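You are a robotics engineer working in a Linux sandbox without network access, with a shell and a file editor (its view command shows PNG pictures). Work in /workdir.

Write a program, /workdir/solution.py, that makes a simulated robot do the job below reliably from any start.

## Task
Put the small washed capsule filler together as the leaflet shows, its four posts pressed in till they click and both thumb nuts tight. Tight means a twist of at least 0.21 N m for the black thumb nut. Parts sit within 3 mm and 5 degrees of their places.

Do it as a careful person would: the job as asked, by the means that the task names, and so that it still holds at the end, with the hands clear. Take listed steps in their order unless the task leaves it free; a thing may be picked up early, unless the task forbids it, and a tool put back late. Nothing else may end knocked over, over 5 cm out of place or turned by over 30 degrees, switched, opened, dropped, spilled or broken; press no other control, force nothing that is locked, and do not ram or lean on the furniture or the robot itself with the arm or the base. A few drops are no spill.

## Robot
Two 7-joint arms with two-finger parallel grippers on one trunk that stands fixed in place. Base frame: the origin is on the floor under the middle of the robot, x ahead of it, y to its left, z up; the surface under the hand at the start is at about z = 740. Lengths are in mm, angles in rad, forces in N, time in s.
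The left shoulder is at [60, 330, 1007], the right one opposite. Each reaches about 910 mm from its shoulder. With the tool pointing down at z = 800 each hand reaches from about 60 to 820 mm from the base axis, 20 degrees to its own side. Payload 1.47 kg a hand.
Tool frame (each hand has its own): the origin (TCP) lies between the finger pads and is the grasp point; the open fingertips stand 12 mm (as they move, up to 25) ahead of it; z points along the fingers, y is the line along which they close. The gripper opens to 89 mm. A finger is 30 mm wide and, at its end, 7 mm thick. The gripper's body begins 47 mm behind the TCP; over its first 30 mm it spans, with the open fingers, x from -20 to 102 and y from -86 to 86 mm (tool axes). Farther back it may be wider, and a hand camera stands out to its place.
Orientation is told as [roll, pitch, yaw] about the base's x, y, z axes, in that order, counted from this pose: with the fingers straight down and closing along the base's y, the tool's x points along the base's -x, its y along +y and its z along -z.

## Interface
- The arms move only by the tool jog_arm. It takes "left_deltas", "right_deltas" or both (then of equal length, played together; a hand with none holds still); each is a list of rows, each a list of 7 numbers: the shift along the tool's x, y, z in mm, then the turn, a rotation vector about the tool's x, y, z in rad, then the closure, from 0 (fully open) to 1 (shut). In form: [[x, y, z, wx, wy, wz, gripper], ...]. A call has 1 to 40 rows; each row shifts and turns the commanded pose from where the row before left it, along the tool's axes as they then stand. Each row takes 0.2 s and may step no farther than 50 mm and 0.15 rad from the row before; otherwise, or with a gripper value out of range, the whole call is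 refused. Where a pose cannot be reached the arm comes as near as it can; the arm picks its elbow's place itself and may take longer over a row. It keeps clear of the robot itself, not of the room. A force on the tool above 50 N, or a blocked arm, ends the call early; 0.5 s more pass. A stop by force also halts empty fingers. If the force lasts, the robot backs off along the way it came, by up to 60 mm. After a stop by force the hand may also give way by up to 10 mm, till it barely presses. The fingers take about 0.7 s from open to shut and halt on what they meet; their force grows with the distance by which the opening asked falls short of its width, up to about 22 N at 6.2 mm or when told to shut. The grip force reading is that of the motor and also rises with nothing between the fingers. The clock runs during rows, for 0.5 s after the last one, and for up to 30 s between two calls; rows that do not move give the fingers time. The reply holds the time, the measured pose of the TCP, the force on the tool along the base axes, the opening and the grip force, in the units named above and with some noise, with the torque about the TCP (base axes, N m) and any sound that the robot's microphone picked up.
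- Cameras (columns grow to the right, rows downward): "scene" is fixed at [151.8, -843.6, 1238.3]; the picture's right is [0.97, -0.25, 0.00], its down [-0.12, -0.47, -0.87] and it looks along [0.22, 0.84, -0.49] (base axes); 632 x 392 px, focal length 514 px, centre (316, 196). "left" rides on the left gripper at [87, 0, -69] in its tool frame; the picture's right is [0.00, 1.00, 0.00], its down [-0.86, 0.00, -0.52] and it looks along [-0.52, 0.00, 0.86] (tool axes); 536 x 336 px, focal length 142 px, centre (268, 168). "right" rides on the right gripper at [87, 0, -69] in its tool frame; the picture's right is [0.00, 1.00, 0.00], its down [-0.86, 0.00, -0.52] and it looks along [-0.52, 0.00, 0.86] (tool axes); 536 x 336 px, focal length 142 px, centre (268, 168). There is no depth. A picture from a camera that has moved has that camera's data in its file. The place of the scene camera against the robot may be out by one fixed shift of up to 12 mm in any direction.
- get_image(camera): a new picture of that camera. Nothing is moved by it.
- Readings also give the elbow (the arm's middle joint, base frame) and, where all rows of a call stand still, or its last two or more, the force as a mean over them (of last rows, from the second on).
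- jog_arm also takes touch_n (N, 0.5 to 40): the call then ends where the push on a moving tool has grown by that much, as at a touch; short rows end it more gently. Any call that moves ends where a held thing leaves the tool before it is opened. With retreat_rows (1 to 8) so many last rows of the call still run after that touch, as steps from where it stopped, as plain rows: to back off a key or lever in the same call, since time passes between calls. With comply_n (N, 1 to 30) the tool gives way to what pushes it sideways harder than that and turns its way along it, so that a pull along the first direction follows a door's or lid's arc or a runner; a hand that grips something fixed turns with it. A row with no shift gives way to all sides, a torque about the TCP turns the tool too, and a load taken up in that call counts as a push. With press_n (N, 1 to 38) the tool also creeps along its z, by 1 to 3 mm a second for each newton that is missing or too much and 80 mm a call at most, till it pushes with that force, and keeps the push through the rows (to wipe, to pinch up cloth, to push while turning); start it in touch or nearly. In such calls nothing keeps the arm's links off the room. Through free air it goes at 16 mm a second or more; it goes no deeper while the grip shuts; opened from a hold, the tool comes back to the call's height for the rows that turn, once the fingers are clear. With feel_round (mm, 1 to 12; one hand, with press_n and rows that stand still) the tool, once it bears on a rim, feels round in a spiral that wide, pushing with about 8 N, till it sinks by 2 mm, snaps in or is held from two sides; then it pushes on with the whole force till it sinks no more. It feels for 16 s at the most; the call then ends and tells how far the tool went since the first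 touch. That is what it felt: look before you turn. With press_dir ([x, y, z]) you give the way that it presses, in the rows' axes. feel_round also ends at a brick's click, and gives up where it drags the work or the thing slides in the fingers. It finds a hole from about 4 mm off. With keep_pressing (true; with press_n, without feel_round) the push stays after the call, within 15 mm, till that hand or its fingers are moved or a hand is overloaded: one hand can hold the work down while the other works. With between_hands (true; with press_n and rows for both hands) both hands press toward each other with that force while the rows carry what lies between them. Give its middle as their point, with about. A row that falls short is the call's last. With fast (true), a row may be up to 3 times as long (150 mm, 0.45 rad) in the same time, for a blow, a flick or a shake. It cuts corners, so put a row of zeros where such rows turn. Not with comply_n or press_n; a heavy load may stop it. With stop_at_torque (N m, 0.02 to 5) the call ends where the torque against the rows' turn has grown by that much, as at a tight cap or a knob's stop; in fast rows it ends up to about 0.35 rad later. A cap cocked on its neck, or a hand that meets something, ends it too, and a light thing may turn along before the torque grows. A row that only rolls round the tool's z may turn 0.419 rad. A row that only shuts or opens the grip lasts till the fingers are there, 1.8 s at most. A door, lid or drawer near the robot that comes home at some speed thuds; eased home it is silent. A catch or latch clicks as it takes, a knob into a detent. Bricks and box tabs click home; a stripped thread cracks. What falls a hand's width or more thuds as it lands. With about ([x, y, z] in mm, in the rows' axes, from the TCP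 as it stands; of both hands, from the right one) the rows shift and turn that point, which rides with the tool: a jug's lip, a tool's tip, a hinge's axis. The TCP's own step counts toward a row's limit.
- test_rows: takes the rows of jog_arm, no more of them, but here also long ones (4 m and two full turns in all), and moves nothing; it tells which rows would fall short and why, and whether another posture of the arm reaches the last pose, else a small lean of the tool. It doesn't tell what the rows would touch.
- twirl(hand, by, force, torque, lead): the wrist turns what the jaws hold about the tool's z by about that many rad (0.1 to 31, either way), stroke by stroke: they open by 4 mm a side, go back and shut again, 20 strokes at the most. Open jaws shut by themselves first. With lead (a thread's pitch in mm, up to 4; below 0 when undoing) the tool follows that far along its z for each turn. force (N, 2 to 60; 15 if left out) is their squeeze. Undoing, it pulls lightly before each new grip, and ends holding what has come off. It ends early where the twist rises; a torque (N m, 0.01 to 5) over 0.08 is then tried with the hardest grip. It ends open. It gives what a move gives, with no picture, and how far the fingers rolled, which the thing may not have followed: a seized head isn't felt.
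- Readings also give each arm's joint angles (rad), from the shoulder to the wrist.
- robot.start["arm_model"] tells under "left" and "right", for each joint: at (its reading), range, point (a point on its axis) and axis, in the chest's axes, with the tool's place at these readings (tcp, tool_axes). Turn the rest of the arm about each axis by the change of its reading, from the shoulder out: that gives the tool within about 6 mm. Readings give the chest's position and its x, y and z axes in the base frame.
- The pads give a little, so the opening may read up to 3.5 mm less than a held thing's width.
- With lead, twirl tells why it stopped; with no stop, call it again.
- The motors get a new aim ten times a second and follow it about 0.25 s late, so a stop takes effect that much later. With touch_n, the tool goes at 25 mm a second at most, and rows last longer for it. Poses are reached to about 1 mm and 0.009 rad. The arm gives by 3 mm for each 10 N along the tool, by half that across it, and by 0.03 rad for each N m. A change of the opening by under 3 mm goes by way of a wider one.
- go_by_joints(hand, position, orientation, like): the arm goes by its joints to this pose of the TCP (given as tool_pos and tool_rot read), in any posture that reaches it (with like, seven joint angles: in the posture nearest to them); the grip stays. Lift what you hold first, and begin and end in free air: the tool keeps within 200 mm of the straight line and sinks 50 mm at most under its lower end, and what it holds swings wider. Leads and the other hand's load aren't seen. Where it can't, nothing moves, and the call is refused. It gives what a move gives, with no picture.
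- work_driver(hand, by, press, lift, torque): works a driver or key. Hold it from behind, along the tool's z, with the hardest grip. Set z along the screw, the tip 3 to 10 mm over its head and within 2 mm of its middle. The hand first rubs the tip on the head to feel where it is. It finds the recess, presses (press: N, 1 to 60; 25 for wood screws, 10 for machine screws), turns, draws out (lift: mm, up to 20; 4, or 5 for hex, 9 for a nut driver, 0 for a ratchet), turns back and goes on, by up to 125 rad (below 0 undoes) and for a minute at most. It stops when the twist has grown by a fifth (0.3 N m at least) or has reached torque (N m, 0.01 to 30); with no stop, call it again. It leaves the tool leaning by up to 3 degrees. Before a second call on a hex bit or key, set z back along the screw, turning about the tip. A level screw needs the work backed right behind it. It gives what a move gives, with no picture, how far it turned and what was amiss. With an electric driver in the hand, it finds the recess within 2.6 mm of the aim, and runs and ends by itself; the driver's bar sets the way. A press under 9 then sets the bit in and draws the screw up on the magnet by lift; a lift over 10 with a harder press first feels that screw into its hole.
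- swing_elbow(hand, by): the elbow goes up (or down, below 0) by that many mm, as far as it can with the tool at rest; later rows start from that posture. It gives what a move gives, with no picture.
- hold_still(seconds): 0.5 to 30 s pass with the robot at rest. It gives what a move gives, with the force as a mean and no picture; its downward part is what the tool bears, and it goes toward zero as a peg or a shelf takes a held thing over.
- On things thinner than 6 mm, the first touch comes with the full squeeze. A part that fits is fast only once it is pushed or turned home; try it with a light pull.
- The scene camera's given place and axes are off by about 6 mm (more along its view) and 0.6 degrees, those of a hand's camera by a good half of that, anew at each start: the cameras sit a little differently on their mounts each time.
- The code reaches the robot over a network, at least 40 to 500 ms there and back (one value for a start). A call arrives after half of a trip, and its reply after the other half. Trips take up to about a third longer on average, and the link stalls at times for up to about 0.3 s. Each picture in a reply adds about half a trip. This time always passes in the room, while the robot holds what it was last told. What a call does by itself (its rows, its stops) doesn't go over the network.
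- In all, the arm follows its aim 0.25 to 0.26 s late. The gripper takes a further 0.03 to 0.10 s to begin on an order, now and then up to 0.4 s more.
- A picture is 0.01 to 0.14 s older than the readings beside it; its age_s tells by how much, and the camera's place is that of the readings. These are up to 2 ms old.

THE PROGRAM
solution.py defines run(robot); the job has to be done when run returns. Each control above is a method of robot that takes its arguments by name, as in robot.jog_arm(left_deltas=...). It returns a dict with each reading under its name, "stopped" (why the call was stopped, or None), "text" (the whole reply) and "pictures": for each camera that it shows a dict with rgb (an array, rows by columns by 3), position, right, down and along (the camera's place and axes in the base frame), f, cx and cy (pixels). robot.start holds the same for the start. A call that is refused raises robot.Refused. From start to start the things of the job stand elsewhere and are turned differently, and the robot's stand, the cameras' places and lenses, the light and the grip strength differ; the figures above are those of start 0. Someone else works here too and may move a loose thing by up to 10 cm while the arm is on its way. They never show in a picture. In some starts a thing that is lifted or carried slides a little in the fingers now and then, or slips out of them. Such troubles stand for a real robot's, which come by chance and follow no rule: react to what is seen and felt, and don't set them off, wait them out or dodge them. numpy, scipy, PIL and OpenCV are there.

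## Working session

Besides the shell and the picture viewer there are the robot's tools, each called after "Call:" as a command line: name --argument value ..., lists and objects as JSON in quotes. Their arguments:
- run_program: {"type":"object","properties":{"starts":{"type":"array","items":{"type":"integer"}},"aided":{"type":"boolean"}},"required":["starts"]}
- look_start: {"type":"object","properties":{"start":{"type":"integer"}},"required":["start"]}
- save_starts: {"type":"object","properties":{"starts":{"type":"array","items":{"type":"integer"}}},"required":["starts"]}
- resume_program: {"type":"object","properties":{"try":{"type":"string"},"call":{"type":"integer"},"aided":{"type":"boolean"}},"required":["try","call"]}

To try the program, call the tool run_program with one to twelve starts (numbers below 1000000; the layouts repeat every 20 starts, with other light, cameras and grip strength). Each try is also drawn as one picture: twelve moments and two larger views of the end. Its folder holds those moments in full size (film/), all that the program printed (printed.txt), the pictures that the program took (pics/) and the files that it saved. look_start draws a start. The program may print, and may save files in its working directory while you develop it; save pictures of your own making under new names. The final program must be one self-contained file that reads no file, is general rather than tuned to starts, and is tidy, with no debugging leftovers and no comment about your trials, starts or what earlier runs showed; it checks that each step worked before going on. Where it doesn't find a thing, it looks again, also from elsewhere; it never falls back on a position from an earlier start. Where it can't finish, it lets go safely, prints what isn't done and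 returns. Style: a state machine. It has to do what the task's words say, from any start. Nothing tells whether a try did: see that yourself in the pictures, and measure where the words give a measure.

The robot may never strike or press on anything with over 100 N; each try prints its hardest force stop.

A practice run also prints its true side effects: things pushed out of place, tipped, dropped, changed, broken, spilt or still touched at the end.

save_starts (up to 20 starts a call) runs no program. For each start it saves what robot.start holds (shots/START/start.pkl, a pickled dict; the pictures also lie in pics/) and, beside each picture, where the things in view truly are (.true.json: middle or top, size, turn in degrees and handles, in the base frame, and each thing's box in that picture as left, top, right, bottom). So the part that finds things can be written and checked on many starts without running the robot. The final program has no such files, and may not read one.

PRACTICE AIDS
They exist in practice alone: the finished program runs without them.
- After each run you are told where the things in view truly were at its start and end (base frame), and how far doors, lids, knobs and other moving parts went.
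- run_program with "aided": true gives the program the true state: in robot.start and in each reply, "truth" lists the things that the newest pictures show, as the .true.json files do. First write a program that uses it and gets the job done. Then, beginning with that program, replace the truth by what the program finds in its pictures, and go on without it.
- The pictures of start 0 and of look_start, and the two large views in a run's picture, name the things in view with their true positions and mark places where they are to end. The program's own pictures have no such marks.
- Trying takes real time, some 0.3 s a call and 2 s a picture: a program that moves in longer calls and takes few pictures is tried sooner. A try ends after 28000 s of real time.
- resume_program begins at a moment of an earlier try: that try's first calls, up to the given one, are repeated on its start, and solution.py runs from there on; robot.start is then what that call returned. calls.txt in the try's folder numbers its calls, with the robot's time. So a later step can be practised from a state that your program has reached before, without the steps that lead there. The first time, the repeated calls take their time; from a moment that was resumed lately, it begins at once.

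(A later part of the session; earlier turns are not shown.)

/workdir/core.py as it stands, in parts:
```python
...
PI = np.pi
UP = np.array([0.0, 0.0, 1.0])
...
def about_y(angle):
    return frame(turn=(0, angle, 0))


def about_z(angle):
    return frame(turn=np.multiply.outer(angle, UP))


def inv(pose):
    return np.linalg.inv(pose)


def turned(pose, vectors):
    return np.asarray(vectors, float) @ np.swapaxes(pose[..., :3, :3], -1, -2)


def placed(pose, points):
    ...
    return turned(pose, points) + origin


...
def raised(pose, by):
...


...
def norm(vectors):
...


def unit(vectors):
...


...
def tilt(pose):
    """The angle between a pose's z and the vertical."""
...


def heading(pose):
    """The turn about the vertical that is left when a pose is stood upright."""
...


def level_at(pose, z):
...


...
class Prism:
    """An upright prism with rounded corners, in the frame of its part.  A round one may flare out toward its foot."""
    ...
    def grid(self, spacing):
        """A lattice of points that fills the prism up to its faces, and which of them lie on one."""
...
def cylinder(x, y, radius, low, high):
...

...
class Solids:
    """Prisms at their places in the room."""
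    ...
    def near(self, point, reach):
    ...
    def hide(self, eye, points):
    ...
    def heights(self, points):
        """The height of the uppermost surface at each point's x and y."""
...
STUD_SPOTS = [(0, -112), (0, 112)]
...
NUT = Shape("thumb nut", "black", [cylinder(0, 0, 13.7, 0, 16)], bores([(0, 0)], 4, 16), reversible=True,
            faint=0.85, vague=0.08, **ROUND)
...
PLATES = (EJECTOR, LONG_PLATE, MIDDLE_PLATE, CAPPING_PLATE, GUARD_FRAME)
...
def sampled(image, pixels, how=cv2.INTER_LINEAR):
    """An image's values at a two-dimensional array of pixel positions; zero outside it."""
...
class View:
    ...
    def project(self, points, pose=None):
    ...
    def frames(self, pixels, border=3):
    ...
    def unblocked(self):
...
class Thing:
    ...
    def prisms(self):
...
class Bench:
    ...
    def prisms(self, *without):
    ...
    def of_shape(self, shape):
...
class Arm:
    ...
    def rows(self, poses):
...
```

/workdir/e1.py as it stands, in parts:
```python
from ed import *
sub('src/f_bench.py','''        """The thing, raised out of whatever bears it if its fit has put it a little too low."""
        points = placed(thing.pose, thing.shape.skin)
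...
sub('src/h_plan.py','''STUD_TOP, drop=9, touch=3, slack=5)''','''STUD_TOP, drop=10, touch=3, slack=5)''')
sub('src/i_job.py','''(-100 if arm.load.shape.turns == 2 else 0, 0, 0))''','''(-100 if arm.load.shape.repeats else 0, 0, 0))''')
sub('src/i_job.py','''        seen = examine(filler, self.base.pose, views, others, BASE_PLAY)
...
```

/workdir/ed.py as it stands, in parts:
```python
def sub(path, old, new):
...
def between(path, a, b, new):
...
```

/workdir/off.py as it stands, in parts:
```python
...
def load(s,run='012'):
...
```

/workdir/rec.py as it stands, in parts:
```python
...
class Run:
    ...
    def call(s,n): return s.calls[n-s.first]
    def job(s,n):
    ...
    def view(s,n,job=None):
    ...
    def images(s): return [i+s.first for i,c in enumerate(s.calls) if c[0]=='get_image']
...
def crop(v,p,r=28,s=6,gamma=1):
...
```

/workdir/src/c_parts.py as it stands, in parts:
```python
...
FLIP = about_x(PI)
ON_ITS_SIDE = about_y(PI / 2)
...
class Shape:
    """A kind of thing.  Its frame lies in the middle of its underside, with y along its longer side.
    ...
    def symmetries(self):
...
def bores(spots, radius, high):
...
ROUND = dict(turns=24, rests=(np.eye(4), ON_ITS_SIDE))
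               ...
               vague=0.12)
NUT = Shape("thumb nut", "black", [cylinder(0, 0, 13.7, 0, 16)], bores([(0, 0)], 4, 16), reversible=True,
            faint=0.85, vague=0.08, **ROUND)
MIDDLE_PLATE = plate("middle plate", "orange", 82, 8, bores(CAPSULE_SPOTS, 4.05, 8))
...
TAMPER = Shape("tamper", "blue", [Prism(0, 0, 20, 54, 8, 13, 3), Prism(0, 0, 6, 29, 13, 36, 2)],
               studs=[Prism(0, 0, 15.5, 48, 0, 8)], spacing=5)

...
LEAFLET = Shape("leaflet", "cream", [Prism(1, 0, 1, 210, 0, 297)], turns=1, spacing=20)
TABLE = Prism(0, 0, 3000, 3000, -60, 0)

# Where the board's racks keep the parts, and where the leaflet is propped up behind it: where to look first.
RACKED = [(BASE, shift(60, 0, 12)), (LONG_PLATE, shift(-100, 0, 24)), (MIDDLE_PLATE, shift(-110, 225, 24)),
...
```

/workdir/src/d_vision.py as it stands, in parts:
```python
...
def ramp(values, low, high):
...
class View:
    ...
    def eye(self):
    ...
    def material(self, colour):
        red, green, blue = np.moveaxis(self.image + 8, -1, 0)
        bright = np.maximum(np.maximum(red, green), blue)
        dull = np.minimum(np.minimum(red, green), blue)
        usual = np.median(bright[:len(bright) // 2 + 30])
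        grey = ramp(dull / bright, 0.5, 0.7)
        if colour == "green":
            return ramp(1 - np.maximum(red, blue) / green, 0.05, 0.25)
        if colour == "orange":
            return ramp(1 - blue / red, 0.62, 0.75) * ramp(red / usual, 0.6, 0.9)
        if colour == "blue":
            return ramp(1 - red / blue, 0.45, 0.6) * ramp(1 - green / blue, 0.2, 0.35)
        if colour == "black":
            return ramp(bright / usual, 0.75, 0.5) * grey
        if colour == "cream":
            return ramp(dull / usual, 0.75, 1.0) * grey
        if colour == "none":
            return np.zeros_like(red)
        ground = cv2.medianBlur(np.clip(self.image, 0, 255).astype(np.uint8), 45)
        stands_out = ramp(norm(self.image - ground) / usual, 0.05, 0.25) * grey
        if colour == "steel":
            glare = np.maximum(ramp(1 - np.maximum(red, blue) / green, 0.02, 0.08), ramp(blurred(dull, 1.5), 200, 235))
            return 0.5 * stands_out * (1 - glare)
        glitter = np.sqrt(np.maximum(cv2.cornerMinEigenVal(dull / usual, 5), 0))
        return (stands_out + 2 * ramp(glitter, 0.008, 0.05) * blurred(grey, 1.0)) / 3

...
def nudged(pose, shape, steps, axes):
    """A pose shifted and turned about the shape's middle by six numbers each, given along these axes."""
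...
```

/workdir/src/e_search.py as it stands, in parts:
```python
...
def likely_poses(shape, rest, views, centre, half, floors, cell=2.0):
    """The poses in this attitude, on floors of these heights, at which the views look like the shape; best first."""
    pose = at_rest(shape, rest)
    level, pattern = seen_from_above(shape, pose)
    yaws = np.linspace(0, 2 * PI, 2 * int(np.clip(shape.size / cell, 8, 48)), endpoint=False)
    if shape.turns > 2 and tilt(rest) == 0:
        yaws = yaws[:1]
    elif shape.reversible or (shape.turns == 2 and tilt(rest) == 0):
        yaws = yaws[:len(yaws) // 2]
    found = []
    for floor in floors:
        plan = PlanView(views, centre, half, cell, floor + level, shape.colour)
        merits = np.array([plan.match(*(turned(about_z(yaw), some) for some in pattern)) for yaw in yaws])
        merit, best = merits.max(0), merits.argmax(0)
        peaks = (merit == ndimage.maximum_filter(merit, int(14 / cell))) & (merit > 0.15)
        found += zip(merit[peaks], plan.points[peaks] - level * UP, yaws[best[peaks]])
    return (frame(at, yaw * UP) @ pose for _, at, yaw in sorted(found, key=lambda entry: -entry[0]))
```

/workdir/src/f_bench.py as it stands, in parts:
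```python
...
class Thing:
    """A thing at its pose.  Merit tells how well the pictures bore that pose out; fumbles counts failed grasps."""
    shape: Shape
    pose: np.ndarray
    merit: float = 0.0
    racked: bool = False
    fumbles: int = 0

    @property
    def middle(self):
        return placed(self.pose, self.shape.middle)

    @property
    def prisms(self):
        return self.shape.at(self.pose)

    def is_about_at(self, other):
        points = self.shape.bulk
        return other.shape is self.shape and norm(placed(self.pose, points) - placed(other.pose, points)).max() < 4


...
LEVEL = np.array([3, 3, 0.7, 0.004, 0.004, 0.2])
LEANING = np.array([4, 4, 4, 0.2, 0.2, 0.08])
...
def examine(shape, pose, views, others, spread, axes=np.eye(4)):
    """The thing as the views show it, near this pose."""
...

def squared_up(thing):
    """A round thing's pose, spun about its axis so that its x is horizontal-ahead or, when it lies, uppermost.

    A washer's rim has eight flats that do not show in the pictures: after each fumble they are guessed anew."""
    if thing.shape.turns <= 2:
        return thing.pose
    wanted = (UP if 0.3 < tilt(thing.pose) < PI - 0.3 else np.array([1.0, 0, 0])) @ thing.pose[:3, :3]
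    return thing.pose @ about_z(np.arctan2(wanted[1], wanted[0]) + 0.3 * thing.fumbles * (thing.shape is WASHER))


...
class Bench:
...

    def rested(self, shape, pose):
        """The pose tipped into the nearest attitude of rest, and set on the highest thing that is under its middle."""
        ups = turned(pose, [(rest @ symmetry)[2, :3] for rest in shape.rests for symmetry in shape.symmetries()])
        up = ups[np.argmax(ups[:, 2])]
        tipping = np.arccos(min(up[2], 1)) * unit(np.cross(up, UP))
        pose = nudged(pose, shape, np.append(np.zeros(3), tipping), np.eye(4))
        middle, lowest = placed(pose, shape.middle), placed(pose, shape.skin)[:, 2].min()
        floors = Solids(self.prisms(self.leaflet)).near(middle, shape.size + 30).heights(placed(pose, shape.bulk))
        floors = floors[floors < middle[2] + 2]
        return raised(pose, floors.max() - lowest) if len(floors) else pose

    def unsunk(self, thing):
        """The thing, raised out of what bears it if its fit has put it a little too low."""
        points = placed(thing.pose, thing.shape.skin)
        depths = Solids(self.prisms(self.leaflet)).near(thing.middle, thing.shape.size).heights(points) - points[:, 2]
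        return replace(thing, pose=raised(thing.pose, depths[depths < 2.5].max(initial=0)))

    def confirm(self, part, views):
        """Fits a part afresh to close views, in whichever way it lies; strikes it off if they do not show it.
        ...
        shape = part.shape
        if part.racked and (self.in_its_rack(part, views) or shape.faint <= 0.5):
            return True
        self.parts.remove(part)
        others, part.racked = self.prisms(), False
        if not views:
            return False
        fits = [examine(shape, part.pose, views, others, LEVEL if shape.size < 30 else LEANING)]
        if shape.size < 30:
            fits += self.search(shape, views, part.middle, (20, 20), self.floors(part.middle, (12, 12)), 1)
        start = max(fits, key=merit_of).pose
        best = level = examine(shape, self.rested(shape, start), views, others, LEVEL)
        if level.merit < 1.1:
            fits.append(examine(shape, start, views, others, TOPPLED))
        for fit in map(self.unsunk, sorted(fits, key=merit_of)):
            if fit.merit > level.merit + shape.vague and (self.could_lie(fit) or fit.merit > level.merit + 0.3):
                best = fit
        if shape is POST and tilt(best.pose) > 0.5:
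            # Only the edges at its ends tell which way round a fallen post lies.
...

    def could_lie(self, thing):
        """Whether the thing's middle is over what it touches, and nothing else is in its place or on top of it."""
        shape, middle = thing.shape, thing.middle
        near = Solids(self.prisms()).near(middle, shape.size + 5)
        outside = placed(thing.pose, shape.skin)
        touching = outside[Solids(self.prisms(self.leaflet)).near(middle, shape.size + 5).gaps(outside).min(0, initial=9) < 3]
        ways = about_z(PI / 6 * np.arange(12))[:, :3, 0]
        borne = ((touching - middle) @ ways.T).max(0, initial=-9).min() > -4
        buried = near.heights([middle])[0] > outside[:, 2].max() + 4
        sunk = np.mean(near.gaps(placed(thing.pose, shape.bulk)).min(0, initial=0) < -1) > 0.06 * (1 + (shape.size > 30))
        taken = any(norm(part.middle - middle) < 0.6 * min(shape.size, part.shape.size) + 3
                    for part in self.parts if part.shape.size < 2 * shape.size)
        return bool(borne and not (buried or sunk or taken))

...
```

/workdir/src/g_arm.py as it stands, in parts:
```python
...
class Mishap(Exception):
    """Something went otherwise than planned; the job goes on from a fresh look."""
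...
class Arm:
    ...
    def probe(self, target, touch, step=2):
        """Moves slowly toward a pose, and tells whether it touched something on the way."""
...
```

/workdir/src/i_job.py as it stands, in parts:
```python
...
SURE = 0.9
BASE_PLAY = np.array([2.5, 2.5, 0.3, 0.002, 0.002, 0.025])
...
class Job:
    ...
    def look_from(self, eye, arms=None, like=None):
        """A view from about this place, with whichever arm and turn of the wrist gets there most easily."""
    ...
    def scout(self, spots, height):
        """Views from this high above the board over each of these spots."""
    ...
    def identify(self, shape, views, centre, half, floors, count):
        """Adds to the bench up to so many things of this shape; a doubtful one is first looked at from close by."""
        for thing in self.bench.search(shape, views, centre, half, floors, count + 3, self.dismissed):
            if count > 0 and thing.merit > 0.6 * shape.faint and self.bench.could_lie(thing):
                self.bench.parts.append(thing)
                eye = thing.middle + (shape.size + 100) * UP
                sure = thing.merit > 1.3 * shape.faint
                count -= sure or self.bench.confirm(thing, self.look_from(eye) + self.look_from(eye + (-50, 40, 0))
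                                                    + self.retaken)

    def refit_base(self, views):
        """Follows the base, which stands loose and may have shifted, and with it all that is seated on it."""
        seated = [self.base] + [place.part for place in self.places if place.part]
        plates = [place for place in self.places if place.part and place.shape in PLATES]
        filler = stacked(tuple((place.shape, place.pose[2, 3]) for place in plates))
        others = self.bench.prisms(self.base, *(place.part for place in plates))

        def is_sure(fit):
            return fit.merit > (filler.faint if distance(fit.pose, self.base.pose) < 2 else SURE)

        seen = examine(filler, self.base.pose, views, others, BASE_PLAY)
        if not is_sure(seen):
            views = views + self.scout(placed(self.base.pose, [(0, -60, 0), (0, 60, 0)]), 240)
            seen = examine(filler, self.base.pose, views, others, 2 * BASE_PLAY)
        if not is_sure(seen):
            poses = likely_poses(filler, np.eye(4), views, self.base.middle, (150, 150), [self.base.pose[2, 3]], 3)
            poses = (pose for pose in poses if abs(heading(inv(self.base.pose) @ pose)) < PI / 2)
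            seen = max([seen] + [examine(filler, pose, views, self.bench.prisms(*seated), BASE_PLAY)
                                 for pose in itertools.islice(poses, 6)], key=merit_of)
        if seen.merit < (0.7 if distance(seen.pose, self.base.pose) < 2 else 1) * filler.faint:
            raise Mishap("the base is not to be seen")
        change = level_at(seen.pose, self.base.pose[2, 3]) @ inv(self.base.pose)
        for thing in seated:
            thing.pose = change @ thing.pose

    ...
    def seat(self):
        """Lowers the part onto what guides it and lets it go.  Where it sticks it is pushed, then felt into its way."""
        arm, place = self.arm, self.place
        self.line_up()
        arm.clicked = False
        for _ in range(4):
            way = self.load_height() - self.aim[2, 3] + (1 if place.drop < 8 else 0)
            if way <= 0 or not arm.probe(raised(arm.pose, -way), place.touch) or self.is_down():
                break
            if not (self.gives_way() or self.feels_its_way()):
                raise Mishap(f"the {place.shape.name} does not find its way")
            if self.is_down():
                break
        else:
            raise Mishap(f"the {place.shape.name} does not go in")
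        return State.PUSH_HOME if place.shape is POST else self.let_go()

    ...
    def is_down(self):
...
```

View /workdir/v/a.png

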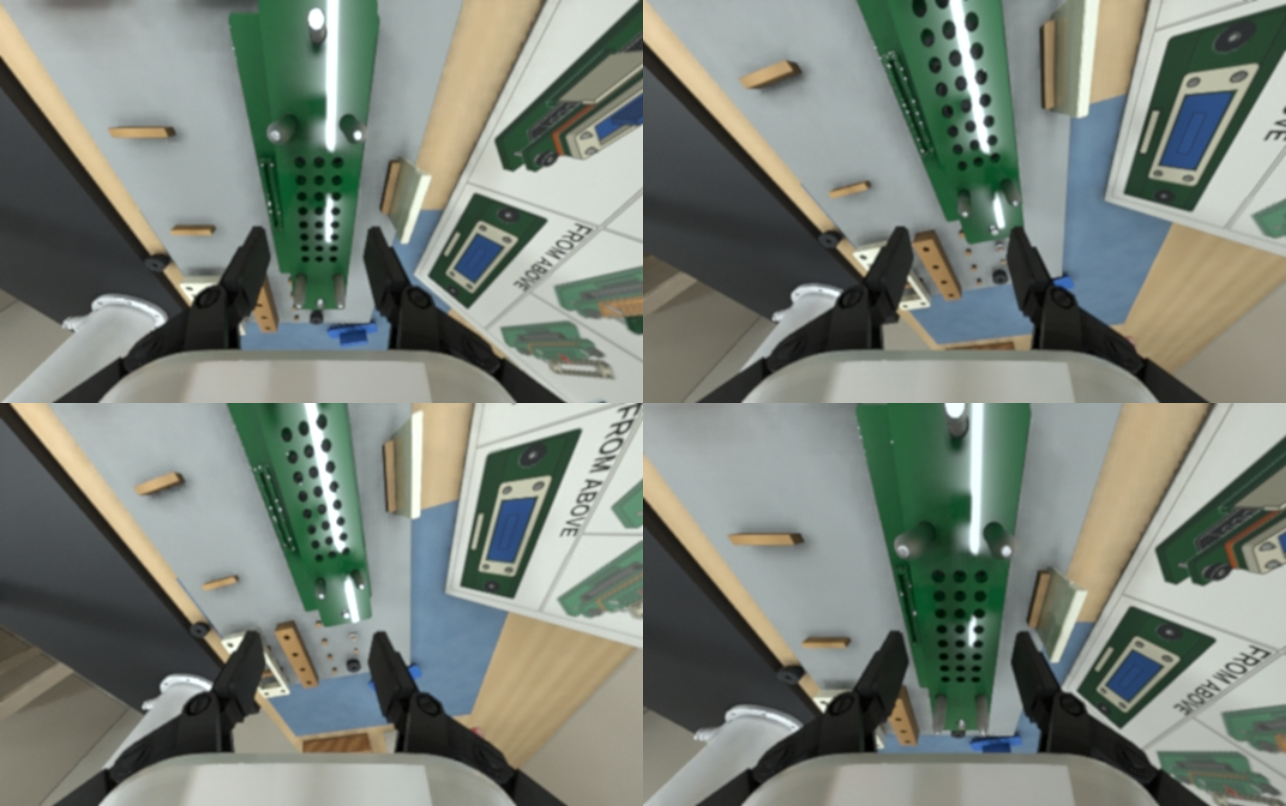

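```bash
cd /workdir; for s in 0 3 7 9 11 16; do echo "== $s"; awk '/ CARRY /{st="c" substr($4,1,1)} / CHECK /{st="K"} /RUN_NUTS|TIGHTEN/{st="N"} / APPROACH /{st="A"} / base \[/{gsub(/[][]/," "); printf "%s:%.1f,%.1f,%.1f(%s) ", st, $4,$5,$7,substr($10,2,3)}' runs/029_start$s/log.txt | fold -w 220; echo; done
```

```text
== 0
cp:445.1,9.8,-0.0(1.3) cp:445.7,10.2,0.1(1.3) cp:445.6,10.2,-0.0(1.3) cp:446.7,10.6,0.5(1.3) ce:445.9,9.7,0.3(1.5) K:446.0,9.8,0.3(1.2) cs:445.3,10.2,0.2(1.3) K:445.8,10.1,0.2(1.3) cs:446.4,10.2,0.4(1.0) K:446.2,9.9,0.4(
1.1) cs:445.4,10.6,0.5(1.2) K:445.6,10.2,0.5(1.2) A:445.6,10.3,0.4(1.2) cs:446.2,9.7,0.4(1.0) K:446.3,9.9,0.5(1.2) cl:446.4,10.0,0.3(1.3) K:446.5,9.6,0.3(1.4) cw:446.1,9.7,0.4(1.2) K:446.2,9.9,0.3(1.3) cw:446.1,9.5,0.4(1
.4) K:446.1,9.5,0.6(1.3) ct:446.1,9.3,0.3(1.3) K:446.1,9.5,0.2(1.3) ct:446.1,9.7,0.5(1.4) K:446.3,9.3,0.5(1.3) N:446.9,9.3,0.5(1.4) N:446.4,8.3,0.5(1.4) N:446.4,8.1,0.3(1.4) N:446.6,8.1,0.2(1.4) N:446.5,8.0,0.2(1.4) N:44
6.7,8.2,0.3(1.4) N:445.8,7.7,-0.2(1.4) N:445.9,8.6,-0.8(1.4) cm:445.8,8.2,-1.0(1.7) K:446.3,7.3,-0.8(1.4) cc:446.0,7.7,-0.8(1.6) K:446.3,7.6,-0.8(1.4) cg:446.0,8.1,-0.6(1.5) K:446.4,7.5,-0.9(1.2) cs:446.6,8.4,-0.9(1.1) K
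:445.4,8.5,-0.8(0.9) ct:446.1,6.9,-0.7(1.0) K:446.4,7.2,-0.7(1.1) 
== 3
cp:544.6,10.4,0.3(1.3) cp:544.5,10.4,0.4(1.4) cp:544.0,10.5,0.2(1.0) cp:544.6,10.9,0.2(1.2) ce:544.6,10.0,0.2(1.5) K:544.6,9.8,0.2(1.2) cs:544.7,9.7,0.3(1.0) K:544.8,9.7,0.3(1.1) cs:545.5,9.5,0.3(1.1) K:544.9,9.2,0.3(1.1
) cs:544.7,10.5,0.3(1.0) K:544.6,10.2,0.2(1.0) cs:544.5,10.9,0.3(1.0) K:544.4,10.7,0.4(1.2) cl:545.0,10.4,0.4(1.2) K:544.8,10.2,0.3(1.4) cw:545.2,9.8,0.3(1.3) K:545.0,10.3,0.4(1.4) cw:544.3,10.8,0.5(1.4) K:544.1,10.8,0.6
(1.4) ct:545.1,10.2,0.3(1.3) K:545.0,10.2,0.2(1.4) ct:545.1,10.4,0.2(1.3) K:544.5,10.5,0.0(1.2) N:544.7,9.9,0.0(1.4) N:544.0,9.7,0.0(1.4) N:544.4,9.6,-0.1(1.4) N:544.4,9.7,-0.1(1.4) N:544.9,9.9,-0.1(1.4) N:543.8,10.4,0.1
(1.4) N:544.4,9.9,-0.1(1.4) cm:544.4,10.2,0.0(1.7) K:544.0,10.2,-0.1(1.5) cc:543.6,9.8,-0.0(1.7) K:543.8,9.0,-0.1(1.5) cg:544.1,9.9,-0.2(1.6) K:544.4,10.1,-0.4(1.2) cs:544.4,10.1,-0.4(1.2) K:544.5,9.1,-0.4(0.8) ct:544.2,
9.4,-0.2(1.0) K:544.2,9.8,-0.5(1.0) 
== 7
cp:444.7,60.1,-0.3(1.3) cp:445.8,58.9,-0.2(1.2) cp:445.5,59.6,-0.1(1.3) cp:445.9,59.7,-0.2(1.3) ce:444.8,59.7,0.2(1.5) K:445.0,59.7,0.1(1.3) cs:444.3,59.4,-0.1(1.3) K:444.6,59.2,-0.1(1.2) cs:445.5,59.8,-0.1(1.2) K:445.1,
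60.0,-0.1(1.3) cs:446.3,59.4,0.2(0.6) K:445.8,60.4,0.1(0.7) cs:445.2,59.9,-0.0(1.0) K:445.6,59.6,0.1(1.1) cl:445.6,58.6,0.1(1.2) K:445.7,58.8,0.2(1.3) cw:441.4,59.0,2.5(0.9) K:445.4,58.7,-0.1(1.2) A:445.1,60.0,-0.3(1.2) 
A:445.6,59.4,-0.1(1.4) cw:444.8,60.1,-0.1(1.5) K:444.4,60.0,-0.1(1.4) cw:445.4,60.9,-0.1(1.3) K:445.6,59.9,0.1(1.4) ct:444.2,60.1,0.2(1.5) K:443.6,60.4,0.3(1.4) ct:445.4,61.4,0.1(1.1) K:443.9,59.0,-0.4(1.3) N:444.7,58.6,
-0.2(1.4) N:444.7,57.8,-0.6(1.3) N:443.2,57.4,-0.9(1.1) N:443.6,57.2,-1.0(1.2) N:443.6,57.7,-1.0(1.2) N:444.9,57.6,-0.5(1.4) N:443.0,57.3,-1.1(1.2) cm:443.5,56.8,-0.8(1.6) K:443.6,56.9,-1.0(1.3) cc:443.3,56.4,-1.0(1.7) K
:443.8,57.6,-1.0(1.5) cg:443.5,56.2,-1.2(1.6) K:443.6,57.6,-1.3(1.3) cs:443.2,56.9,-1.2(0.9) K:443.3,56.6,-1.2(0.7) ct:444.3,57.0,-0.9(1.0) K:444.4,57.6,-1.0(1.2) 
== 9
cp:444.7,-40.0,0.2(1.2) cp:445.0,-39.8,-0.0(1.2) cp:445.1,-39.6,-0.0(1.3) cp:444.9,-40.1,0.1(1.2) ce:443.8,-40.0,-0.0(1.4) K:444.6,-39.4,-0.0(1.2) cs:445.1,-40.0,0.1(1.0) K:444.6,-39.7,0.1(1.0) cs:444.3,-39.2,0.1(1.0) K:
444.5,-39.5,0.2(1.1) cs:444.3,-39.9,-0.0(0.9) K:444.5,-39.8,0.1(1.0) cs:444.9,-39.5,0.0(1.1) K:444.6,-39.7,0.0(1.1) cl:444.2,-39.9,-0.2(1.1) K:445.3,-39.1,-0.0(1.0) A:444.5,-38.5,0.1(1.1) cl:444.4,-39.9,-0.2(1.1) K:444.8
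,-39.2,0.2(1.0) A:444.7,-40.2,0.1(1.2) cl:444.1,-40.1,-0.2(1.1) K:444.7,-40.1,-0.0(1.3) cw:444.6,-39.9,0.1(1.4) K:444.8,-39.9,-0.0(1.3) cw:444.6,-41.0,0.0(1.2) K:444.6,-40.4,0.1(1.2) ct:444.3,-40.3,0.2(1.3) K:444.9,-40.2
,0.1(1.2) 
== 11
cp:544.9,10.0,-0.1(1.4) cp:544.8,10.3,0.2(1.4) cp:545.1,10.5,0.1(1.3) cp:544.8,11.1,0.4(1.3) ce:545.7,9.1,-0.0(1.5) K:545.5,10.1,-0.1(1.2) cs:544.5,11.1,-0.2(1.3) K:545.1,10.6,-0.2(1.2) cs:545.7,10.7,-0.2(1.1) K:544.7,10
.3,-0.2(1.1) cs:544.5,11.1,0.2(1.1) K:544.8,10.4,0.2(1.0) cs:545.1,10.5,0.1(1.1) K:545.4,10.8,0.2(1.2) cl:544.5,10.1,0.2(1.2) K:545.4,10.4,0.2(1.5) cw:545.6,10.0,0.2(1.3) K:545.8,11.0,0.2(1.3) cw:545.8,11.5,0.2(1.4) K:54
5.1,11.0,0.4(1.4) ct:545.9,11.0,0.4(1.3) K:545.6,11.0,0.3(1.4) ct:545.2,11.9,0.4(1.7) K:545.4,11.4,0.1(1.6) N:545.3,11.6,0.0(1.4) N:544.9,11.0,0.1(1.4) N:545.2,10.9,-0.0(1.4) N:545.8,11.5,-0.3(1.5) N:545.1,11.1,-0.4(1.4)
 N:546.3,11.4,-0.4(1.3) N:544.7,11.4,-0.7(1.4) cm:545.6,9.9,-0.7(1.7) K:545.1,10.4,-0.5(1.5) cc:545.0,8.7,-0.4(1.5) K:545.1,10.0,-0.5(1.5) cg:544.5,10.5,-0.3(1.5) K:545.0,10.1,-0.3(1.3) cs:544.9,10.6,-0.1(1.1) K:545.2,10
.6,-0.1(0.9) ct:545.0,10.4,-0.3(1.1) K:545.2,10.0,-0.1(1.2) 
== 16
cp:444.9,-39.7,-0.1(1.3) cp:444.7,-39.8,-0.1(1.3) cp:444.7,-40.0,-0.1(1.4) cp:444.8,-40.0,-0.2(1.3) ce:444.5,-40.0,-0.1(1.5) K:444.6,-40.1,-0.1(1.3) cs:444.4,-40.0,-0.1(1.3) K:444.6,-39.6,-0.1(1.3) cs:444.2,-40.1,-0.1(1.
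1) K:444.3,-39.8,-0.1(1.2) cs:443.6,-39.8,-0.2(1.3) K:443.8,-39.8,-0.2(1.2) A:443.9,-39.6,-0.1(1.3) cs:443.9,-40.1,-0.2(1.1) K:444.0,-40.0,-0.1(1.1) cl:444.6,-39.8,-0.1(1.2) K:444.3,-39.9,0.0(1.4) cw:444.4,-39.9,-0.0(1.4
) K:444.5,-39.7,0.1(1.4) cw:443.7,-40.7,-0.2(1.3) K:443.8,-40.4,-0.0(1.4) A:443.6,-39.8,0.3(1.3) A:443.9,-38.9,-0.1(1.2) A:443.8,-39.2,0.1(1.4) A:444.3,-39.7,0.3(1.3) A:443.6,-38.9,0.0(1.3) A:443.8,-39.6,-0.1(1.4) A:442.
8,-39.6,0.7(1.1) 
```

```bash
cd /workdir; cat > a_.py <<'E'
import pickle,glob,json,re,numpy as np
from collections import defaultdict
for s in range(20):
    T={}
    for f in glob.glob(f'shots/{s}/**/*.true.json',recursive=True):
        d=json.load(open(f)); d=d['things'] if isinstance(d,dict) else d
        for t in d: T[(t['name'],tuple(t.get('centre',())))]=t
    b=[t for t in T.values() if t['name']=='long hole plate']
    o=np.array(b[0]['centre'][:2])+(100,0) if b else np.zeros(2)
    out=[]
    for t in T.values():
        n=t['name']
        if 'nut' in n or 'spring' in n or ('tamper' in n) or t.get('tilt',0)>2:
            c=np.array(t['centre']); 
            if 'nut' in n or t.get('tilt',0)>2: out.append(f"{n.split()[-1]}({c[0]-o[0]:.0f},{c[1]-o[1]:.0f},{c[2]:.0f} t{t.get('tilt')})")
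    print(s,o,' '.join(out))
E
python3 a_.py; cat t7.py | head -50
```

```text
0 [385.  10.] frame(-41,-384,752 t5)
1 [385.  60.] 
2 [385.  60.] 
3 [485.  10.] 
4 [485. 110.] spring(-173,91,747 t90) nut(-186,-241,748 t0)
5 [485. -90.] 
6 [435. -40.] 
7 [385.  60.] tamper(178,-317,760 t7)
8 [385.  60.] tamper(178,-271,766 t11)
9 [385. -40.] spring(-18,-337,747 t90)
10 [485. -40.] plate(172,280,759 t7)
11 [485.  10.] 
12 [385.  60.] spring(-49,-326,747 t90)
13 [385.  10.] 
14 [435.  10.] 
15 [385.  10.] spring(23,-333,747 t90) tamper(155,-329,766 t26)
16 [385. -40.] tamper(195,-254,765 t8)
17 [435.  10.] plate(166,286,760 t8)
18 [535. -40.] 
19 [435. -40.] nut(138,-325,752 t57)
# plan the whole job offline from the truth of each layout
from rec import *
from off import start_views
from t6 import Rb, offline
import time, os
N={'coil spring':SPRING,'black thumb nut':NUT,'small blue tamper':TAMPER,'small guard frame':GUARD_FRAME,'ejector plate':EJECTOR}
LF=pickle.load(open('leaflets.pkl','rb')) if os.path.exists('leaflets.pkl') else {}
for s in map(int,sys.argv[1:]):
    V,board,TT=start_views(s)
    st=pickle.load(open(f'shots/{s}/start.pkl','rb')); rb=Rb(); rb.start=st
    J=offline(Job(rb)); J.bench=B=Bench(board)
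    if s not in LF:
        LF[s]=home_in(LEAFLET,B.leaflet.pose,V,B.prisms(B.leaflet),(30,35,.5,.003,.003,.14),crowd=1200); pickle.dump(LF,open('leaflets.pkl','wb'))
    B.leaflet.pose=LF[s]
    for a in J.arms: a.pose=a.home
    for t in TT:
        sh=N.get(t['name'])
        if not sh: continue
        if sh.turns==2:
            p=B.of_shape(sh)[0]; p.pose=frame(t['centre'],(0,0,np.radians(t['yaw']-90)))@shift(*-sh.middle)
            if t['tilt']>3: p.pose=p.pose
        elif all(norm(p.middle-t['centre'])>3 for p in B.of_shape(sh)):
            B.parts.append(Thing(sh,frame(t['centre'],(0,0,np.radians(t['yaw']-90)))@about_y(np.radians(t['tilt']))@shift(*-sh.middle)))
    J.base=B.of_shape(BASE)[0]; out=[]; t0=time.time(); J.arm=J.arms[1]
    while True:
        J.nuts_tight=True; stt=J.choose()
        if stt is State.WITHDRAW: break
        nm=J.place.shape.name[:3]
        if stt is State.SEARCH:
            out.append(nm+'?'); J.place.part=Thing(J.place.shape,J.base.pose@J.place.pose); B.parts.append(J.place.part); continue
        try:
            for k in range(3):
                p=J.make_plan()
                if p is None: raise Mishap("x")
                J.arm=p.arm; p.arm.pose=p.goal@p.hold.grip
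                room=B.room(J.part); g=room.clearance(placed(p.grasp,gripper_skin(p.opening))); g2=room.clearance(placed(p.ends[1],gripper_skin(p.release)))
                h=HOLDS[J.part.shape].index(p.hold)
                out.append(f"{nm}{p.arm.name[0].upper()}{h or ''}"+('' if J.direct else 'VIA')+(f'(t{g:.1f})' if g<2.4 else '')+(f'(r{g2:.1f})' if g2<2.4 else '')+(f'(s{(p.opening-p.hold.width)/2:.0f})' if p.opening-p.hold.width<7 else ''))
                if J.direct: break
                J.part.pose=p.goal
        except Mishap as m: out.append(f'{nm}FAIL{J.part.middle.round()}')
        J.part.pose=J.base.pose@J.place.pose; J.place.part=J.part
        if J.part.shape is NUT: J.part.pose=raised(J.part.pose,-6)
    print(s,f'{time.time()-t0:.0f}s',' '.join(out),flush=True)
```

```bash
cd /workdir; cat off.py | head -40; cat t6.py | head -30; cat > a_.py <<'E'
from rec import *
R=Run('018_start19'); J=R.job(120)
c=np.array([573,-365,752.])
vs=[R.view(n,J) for n in R.images() if n<130]
vs=sorted([v for v in vs if v.frames(v.project(c),20)],key=lambda v:norm(v.eye-c))[:8]
print([(v.eye-c).round() for v in vs])
grid([crop(v,c,26,6) for v in vs],'v/a.png',4,1)
E
python3 a_.py
```

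```text
# offline helpers
import pickle, time, numpy as np, cv2
from core import *
from viz import grid
np.set_printoptions(suppress=True,linewidth=200,precision=2)
def T(tool):
    m=np.eye(4); m[:3,3]=tool[0]; m[:3,:3]=tool[1]; return m
def load(s,run='012'):
    P=pickle.load(open(f'/workdir/runs/{run}_start{s}/P.pkl','rb')); out=[]
    for p in P:
        t=T(p['tool']); v=View(p,camera_pose(p),[(q,t) for q in finger_prisms(p['w'])+PALM]); v.tool=t; v.hand=p['hand']; v.tag=p['tag']; v.truth=p['truth']; out.append(v)
    return out
def truths(V):
    D={}
    for v in V:
        for t in v.truth or []: D[(t['name'],tuple(t['centre']))]=t
    return list(D.values())
def draw(view,items,others=(),scale=3,crop=None,gamma=1):
    im=cv2.resize(np.clip(255*(view.image/255)**gamma,0,255).astype('uint8'),None,fx=scale,fy=scale,interpolation=cv2.INTER_CUBIC); allp=[]
    for shape,pose in items:
        oth=[q for s,p in list(items)+list(others) if p is not pose for q in s.at(p)]
        for s in sights_of(shape,pose,[view],oth):
            px,n=view.project_edges(placed(pose,s.points),turned(pose,s.ways)); allp.append(px)
            for a,b in zip(px,n):
                t=np.array([-b[1],b[0]])*.5
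                cv2.line(im,tuple(np.round(((a-t+.5)*scale-.5)*16).astype(int).tolist()),tuple(np.round(((a+t+.5)*scale-.5)*16).astype(int).tolist()),(255,0,255),1,cv2.LINE_AA,4)
    if crop is not None:
        c=view.project(placed(items[0][1],items[0][0].middle)); c=((c+.5)*scale).astype(int); h=np.array(np.broadcast_to(crop,2))*scale
        im=cv2.copyMakeBorder(im,h[1]*2,h[1]*2,h[0]*2,h[0]*2,cv2.BORDER_CONSTANT); c=np.clip(c+2*h,h,np.array(im.shape[1::-1])-h); im=im[c[1]-h[1]:c[1]+h[1],c[0]-h[0]:c[0]+h[0]]
    return im
def cal(s):
    V=load(s); M=pickle.load(open('/workdir/mounts.pkl','rb'))
    for v in V: v.pose=v.tool@M[s,v.hand]
    o=np.array([t for t in truths(V) if t['name']=='long hole plate'][0]['centre'])
    return V,shift(*(o+[100,0,-30]))
import json,glob
def start_views(s):
    st=pickle.load(open(f'/workdir/shots/{s}/start.pkl','rb')); V=[]
    for c,p in st['pictures'].items():
        bl=[]
from rec import *
import time
class Rb:
    Refused=Exception
    def test_rows(s,**k): return {'every row is in reach':1}
def offline(J):
    for a in J.arms: a.robot=Rb()
    J.use=lambda arm:arm
    return J
if __name__=='__main__':
  R=Run('015_start4'); J=offline(R.job(261))
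  J.place=[p for p in J.steps[2] if not p.part][0]
  for part in J.loose(SPRING):
    J.part=part; t=time.time(); J.make_plan(); p=J.plan
    print(part.middle,J.direct,p.arm.name,HOLDS[SPRING].index(p.hold),p.opening,p.release,p.goal[:3,3],p.goal[:3,2],p.grasp[:3,3],round(time.time()-t,1))
    if not J.direct:
        J.bench.parts.remove(part); part.pose=p.goal; J.bench.parts.append(part); t=time.time(); J.make_plan(); p=J.plan
        print('  then',J.direct,p.arm.name,HOLDS[SPRING].index(p.hold),p.opening,p.release,p.goal[:3,3],p.ends[:,:3,2],p.ends[:,:3,0],round(time.time()-t,1))
[array([ 38.,  68., 118.]), array([ -8., 110., 119.]), array([-30., -68., 183.]), array([-30.,  89., 180.]), array([-171.,  -68.,  179.]), array([-173.,   93.,  178.]), array([-183.,  160.,  182.]), array([-30., 252., 182.])]
```

View /workdir/v/a.png

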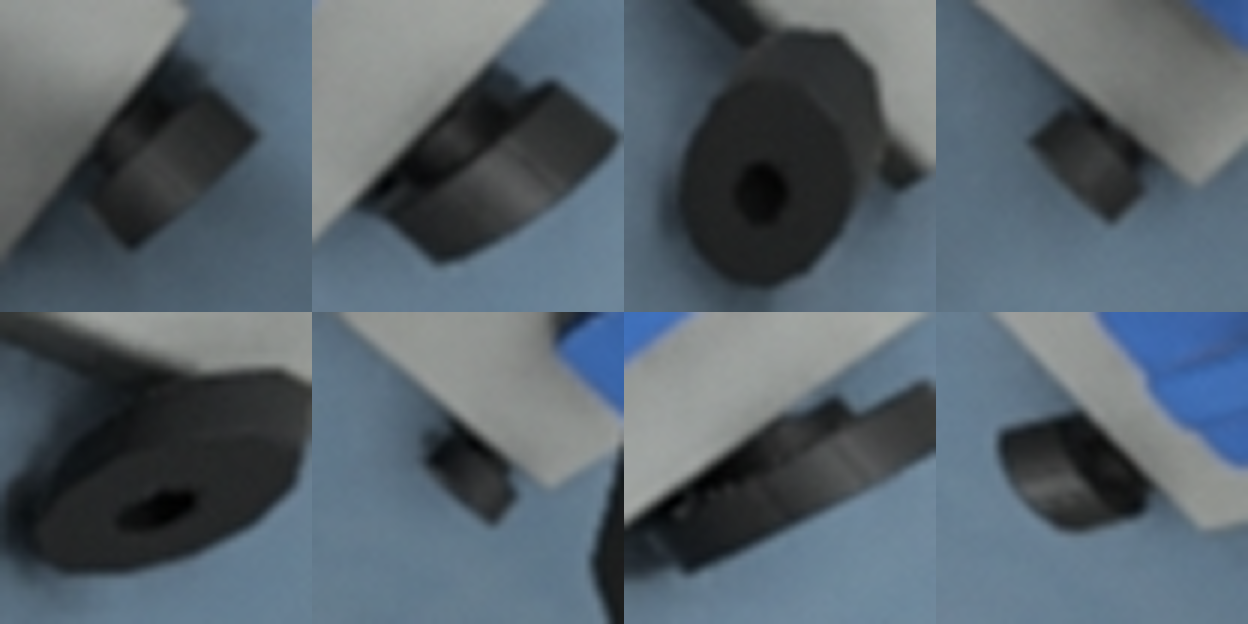

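```bash
cd /workdir; cat > a_.py <<'E'
from rec import *
for name in ['029_start9','029_start0','029_start7','029_start16','029_start3','029_start11']:
    R=Run(name); J=R.job(130); rows=[]
    for n in R.images():
        if not 40<n<600: continue
        t=R.call(n)[2].get('truth'); t=t['things'] if isinstance(t,dict) else t
        ts=[x for x in t or [] if 'nut' in x['name'] and x['tilt']<5 and x['centre'][2]<770]
        if not ts: continue
        v=R.view(n,J); br=(v.image+8).max(-1); top=br[:len(br)//2+30]
        for x in ts:
            c=np.array(x['centre'])+(0,0,8); p=c+9*about_z(np.arange(8)*PI/4)[:,:3,0]; px=v.project(p)
            if norm(v.eye-c)>260 or not v.frames(px).all() or sampled(v.unblocked(),px[None]).min()<1: continue
            if Solids(J.bench.prisms(*J.bench.of_shape(NUT))).hide(v.eye,p).any(): continue
            b=np.median(sampled(br,px[None])); rows.append((b,*np.percentile(top,(50,75,90))))
    r=np.array(rows); print(name,len(r),'nut',np.percentile(r[:,0],(0,50,90,100)),'med',np.percentile(r[:,1],(0,50,100)),'p75',np.percentile(r[:,2],(0,50,100)),'ratio50',np.percentile(r[:,0]/r[:,1],(50,90,100)),'ratio75',np.percentile(r[:,0]/r[:,2],(50,90,100)))
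E
python3 a_.py
```

```text
Traceback (most recent call last):
  File "/workdir/a_.py", line 15, in <module>
    r=np.array(rows); print(name,len(r),'nut',np.percentile(r[:,0],(0,50,90,100)),'med',np.percentile(r[:,1],(0,50,100)),'p75',np.percentile(r[:,2],(0,50,100)),'ratio50',np.percentile(r[:,0]/r[:,1],(50,90,100)),'ratio75',np.percentile(r[:,0]/r[:,2],(50,90,100)))
                                                            ~^^^^^
IndexError: too many indices for array: array is 1-dimensional, but 2 were indexed
```

```bash
cd /workdir; cat > a_.py <<'E'
from rec import *
for name in ['029_start9','029_start0','029_start7','029_start16','029_start3','029_start11']:
    R=Run(name); J=R.job(130); rows=[]
    cs=[p.middle for p in J.bench.of_shape(NUT) if tilt(p.pose)<.3]+([np.array([199,-168,748.])] if name[-6:]=='start9' else [])
    for n in R.images():
        if not 20<n<500: continue
        v=R.view(n,J); br=(v.image+8).max(-1); top=br[:len(br)//2+30]
        for x in cs:
            c=x+(0,0,8); p=c+9*about_z(np.arange(8)*PI/4)[:,:3,0]; px=v.project(p)
            if norm(v.eye-c)>260 or not v.frames(px).all() or sampled(v.unblocked(),px[None]).min()<1: continue
            if Solids(J.bench.prisms(*J.bench.of_shape(NUT))).hide(v.eye,p).any(): continue
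            b=np.median(sampled(br,px[None])); rows.append((b,*np.percentile(top,(50,75,90))))
    r=np.array(rows); print(name,len(r),'nut',np.percentile(r[:,0],(0,50,90,100)),'med',np.percentile(r[:,1],(0,50,100)),'p75',np.percentile(r[:,2],(0,50,100)),'ratio50',np.percentile(r[:,0]/r[:,1],(50,90,100)),'ratio75',np.percentile(r[:,0]/r[:,2],(50,90,100)))
E
python3 a_.py
```

```text
029_start9 31 nut [54.83 79.73 89.95 95.05] med [ 65.19 142.4  169.2 ] p75 [ 85.68 168.31 193.81] ratio50 [0.58 1.01 1.16] ratio75 [0.47 0.66 0.98]
029_start0 38 nut [ 65.65  90.34 117.71 132.9 ] med [ 96.95 147.69 184.01] p75 [132.66 185.77 213.62] ratio50 [0.62 0.94 1.37] ratio75 [0.49 0.67 0.77]
029_start7 24 nut [ 54.85  84.91  99.96 123.62] med [129.84 152.61 175.59] p75 [144.66 178.59 216.7 ] ratio50 [0.56 0.62 0.79] ratio75 [0.49 0.54 0.64]
029_start16 10 nut [55.68 61.43 71.11 76.37] med [127.4  144.38 160.48] p75 [155.32 169.88 178.45] ratio50 [0.44 0.48 0.53] ratio75 [0.36 0.43 0.45]
029_start3 32 nut [ 63.62 101.79 128.48 233.41] med [150.83 174.38 225.71] p75 [161.   216.2  260.29] ratio50 [0.58 0.76 1.31] ratio75 [0.45 0.72 1.01]
029_start11 30 nut [ 65.44  83.86  96.48 117.32] med [108.71 160.62 184.61] p75 [157.83 181.92 199.14] ratio50 [0.52 0.65 0.72] ratio75 [0.45 0.54 0.62]
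```

```bash
cd /workdir; cat ed.py; cat > a_.py <<'E'
from ed import *
sub('src/c_parts.py','''NUT = Shape("thumb nut", "black", [cylinder(0, 0, 13.7, 0, 16)], bores([(0, 0)], 4, 16), reversible=True,
            faint=0.85, vague=0.08, **ROUND)''','''NUT = Shape("thumb nut", "black", [cylinder(0, 0, 13.45, 5, 16), cylinder(0, 0, 7, 0, 5)], bores([(0, 0)], 4, 16),
            turns=24, rests=(np.eye(4), ON_ITS_SIDE, about_y(0.66), FLIP), faint=0.8, vague=0.08)''')
sub('src/c_parts.py','''studs=[Prism(0, 0, 15.5, 48, 0, 8)], spacing=5)''','''studs=[Prism(0, 0, 15.5, 48, 0, 8)], spacing=5,
               rests=(np.eye(4), about_y(1.06), ON_ITS_SIDE, about_y(2.12)))''')
sub('src/c_parts.py','''TABLE = Prism(0, 0, 3000, 3000, -60, 0)
''','''TABLE = Prism(0, 0, 3000, 3000, -60, 0)
TABLE_EDGE = -203.0
''')
sub('src/d_vision.py','''            return ramp(bright / usual, 0.75, 0.5) * grey''','''            return ramp(bright / np.percentile(bright[:len(bright) // 2 + 30], 75), 0.72, 0.48) * grey''')
between('src/f_bench.py','    def rested(self, shape, pose):','    def unsunk(self','''    def rested(self, shape, pose):
        """The pose tipped into the nearest attitude of rest, and set on the highest thing that is under its middle."""
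        pose = nudged(pose, shape, np.append(np.zeros(3), tipping(shape, pose)), np.eye(4))
        middle, lowest = placed(pose, shape.middle), placed(pose, shape.skin)[:, 2].min()
        floors = Solids(self.prisms(self.leaflet)).near(middle, shape.size + 30).heights(placed(pose, shape.bulk))
        floors = floors[floors < middle[2] + 2]
        return raised(pose, floors.max() - lowest) if len(floors) else pose

''')
sub('src/f_bench.py','''def squared_up(thing):''','''def tipping(shape, pose):
    """The rotation vector that brings a pose into the shape's nearest attitude of rest."""
    ups = turned(pose, [(rest @ symmetry)[2, :3] for rest in shape.rests for symmetry in shape.symmetries()])
    up = ups[np.argmax(ups[:, 2])]
    return np.arccos(min(up[2], 1)) * unit(np.cross(up, UP))


def squared_up(thing):''')
print(open('src/f_bench.py').read().count('def unsunk'))
E
python3 a_.py; grep -n "def unsunk" -B3 -A3 src/f_bench.py
```

```text
def sub(path, old, new):
    path='/workdir/'+path; s=open(path).read(); assert s.count(old)==1, (path, s.count(old), old); open(path,'w').write(s.replace(old,new))
def between(path, a, b, new):
    path='/workdir/'+path; s=open(path).read(); assert s.count(a)==1, (path, s.count(a), a); i=s.index(a); j=s.index(b,i) if b else len(s); open(path,'w').write(s[:i]+new+s[j:])
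1
164-        floors = floors[floors < middle[2] + 2]
165-        return raised(pose, floors.max() - lowest) if len(floors) else pose
166-
167:    def unsunk(self, thing):
168-        """The thing, raised out of what bears it if its fit has put it a little too low."""
169-        points = placed(thing.pose, thing.shape.skin)
170-        depths = Solids(self.prisms(self.leaflet)).near(thing.middle, thing.shape.size).heights(points) - points[:, 2]
```

```bash
cd /workdir; cat > a_.py <<'E'
from ed import *
between('src/f_bench.py','    def could_lie(self, thing):',None,'''    def is_borne(self, thing):
        """Whether the thing's middle is over what it touches, and it is either at rest or leans on something."""
        outside = placed(thing.pose, thing.shape.skin)
        gaps = Solids(self.prisms()).near(thing.middle, thing.shape.size + 5).gaps(outside).min(0, initial=9)
        ways = about_z(PI / 6 * np.arange(12))[:, :3, 0]
        over = ((outside[gaps < 3] - thing.middle) @ ways.T).max(0, initial=-9).min() > -4
        leans = np.any((gaps < 2.5) & (outside[:, 2] - outside[:, 2].min() > gaps + 1))
        return over and (leans or norm(tipping(thing.shape, thing.pose)) < 0.06)

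    def could_lie(self, thing):
        """Whether the thing is borne by the table or what is on it, and nothing else is in its place or on top of it."""
        shape, middle = thing.shape, thing.middle
        near = Solids(self.prisms()).near(middle, shape.size + 5)
        buried = near.heights([middle])[0] > placed(thing.pose, shape.skin)[:, 2].max() + 4
        within = near.gaps(placed(thing.pose, shape.bulk)).min(0, initial=0) < -1
        sunk = within.mean() > (0.12 if shape.size > 30 else 0.06)
        taken = any(norm(part.middle - middle) < 0.6 * min(shape.size, part.shape.size) + 3
                    for part in self.parts if part.shape.size < 2 * shape.size)
        fallen = placed(inv(self.board.pose), middle)[0] < TABLE_EDGE
        return not (buried or sunk or taken or fallen) and self.is_borne(thing)

    def search(self, shape, views, centre, half, floors, count, dismissed=(), enough=np.inf):
        """Up to so many things that look like the shape and are not known yet, the likeliest first.

        The less usual attitudes are not tried once enough things have shown clearly."""
        found, others = [], self.prisms()
        for rest in shape.rests:
            poses = (pose for pose in likely_poses(shape, rest, views, centre, half, floors)
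                     if self.could_lie(Thing(shape, pose)))
            for pose in itertools.islice(poses, 2 * count + 2):
                level = examine(shape, pose, views, others, LEVEL)
                found.append(level)
                if shape.size > 30 and level.merit > 0.4 * shape.faint:
                    found.append(self.unsunk(examine(shape, level.pose, views, others, LEANING)))
            found = self.distinct(found, dismissed)
            if sum(thing.is_clear for thing in found) >= enough:
                break
        return found[:count]

    def distinct(self, things, dismissed):
        """The likeliest of these things at each spot, where it could lie and has not been dismissed."""
        kept = []
        for thing in sorted(things, key=merit_of, reverse=True):
            fresh = all(norm(thing.middle - other.middle) > thing.shape.size for other in kept) \\
                and all(norm(thing.middle - spot) > 5 for spot in dismissed)
            if fresh and self.could_lie(thing):
                kept.append(thing)
        return kept


''')
sub('src/f_bench.py','''    def is_about_at(self, other):''','''    @property
    def is_clear(self):
        return self.merit > 1.3 * self.shape.faint

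    def is_about_at(self, other):''')
sub('src/f_bench.py','''        if shape.size < 30:
            fits += self.search(shape, views, part.middle, (20, 20), self.floors(part.middle, (12, 12)), 1)
''','''        if shape not in PLATES:
            around = self.floors(part.middle, (shape.size, shape.size))
            fits += self.search(shape, views, part.middle, (shape.size + 12,) * 2, around, 1)
''')
sub('src/i_job.py','''count + 3, self.dismissed):''','''count + 3, self.dismissed, count):''')
sub('src/i_job.py','''                sure = thing.merit > 1.3 * shape.faint
                count -= sure or self.bench.confirm(thing, self.look_from(eye) + self.look_from(eye + (-50, 40, 0))
                                                    + self.retaken)
''','''                count -= thing.is_clear or self.bench.confirm(
                    thing, self.look_from(eye) + self.look_from(eye + (-50, 40, 0)) + self.retaken)
''')
sub('src/e_search.py','''    if shape.turns > 2 and tilt(rest) == 0:''','''    if shape.turns > 2 and abs(rest[2, 2]) > 0.99:''')
sub('src/e_search.py','''        merits = np.array([plan.match(*(turned(about_z(yaw), some) for some in pattern)) for yaw in yaws])
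        merit, best = merits.max(0), merits.argmax(0)
''','''        merit, best = -np.inf, 0.0
        for yaw in yaws:
            match = plan.match(*(turned(about_z(yaw), some) for some in pattern))
            merit, best = np.maximum(match, merit), np.where(match > merit, yaw, best)
''')
sub('src/e_search.py','''yaws[best[peaks]])''','''best[peaks])''')
# base verification
between('src/i_job.py','''        def is_sure(fit):''','''        change = level_at(seen.pose''','''        def drift(fit):
            ends = [(x, y, 0) for x, y in STUD_SPOTS]
            return norm((placed(fit.pose, ends) - placed(self.base.pose, ends))[:, :2]).max()

        seen = examine(filler, self.base.pose, views, others, BASE_PLAY)
        if seen.merit < filler.faint or drift(seen) > 1.7:
            views = views + self.scout(placed(self.base.pose, [(0, -60, 0), (0, 60, 0)]), 215)
            seen = examine(filler, self.base.pose, views, others, 2 * BASE_PLAY)
        if seen.merit < (filler.faint if drift(seen) < 3 else SURE):
            poses = likely_poses(filler, np.eye(4), views, self.base.middle, (150, 150), [self.base.pose[2, 3]], 3)
            poses = (pose for pose in poses if abs(heading(inv(self.base.pose) @ pose)) < PI / 2)
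            seen = max([seen] + [examine(filler, pose, views, self.bench.prisms(*seated), BASE_PLAY)
                                 for pose in itertools.islice(poses, 6)], key=merit_of)
        if seen.merit < (0.7 if drift(seen) < 3 else 1) * filler.faint:
            raise Mishap("the base is not to be seen")
''')
# press before release
sub('src/i_job.py','''not arm.probe(raised(arm.pose, -way), place.touch) or self.is_down():''','''not arm.probe(raised(arm.pose, -way), place.touch) or arm.clicked:''')
E
python3 a_.py; tail -c 300 src/f_bench.py; head -c 200 src/g_arm.py
```

```text
_of, reverse=True):
            fresh = all(norm(thing.middle - other.middle) > thing.shape.size for other in kept) \
                and all(norm(thing.middle - spot) > 5 for spot in dismissed)
            if fresh and self.could_lie(thing):
                kept.append(thing)
        return kept


# ---------------------------------------------------------------- the arms

class Mishap(Exception):
    """Something went otherwise than planned; the job goes on from a fresh look."""


class Droppe
```

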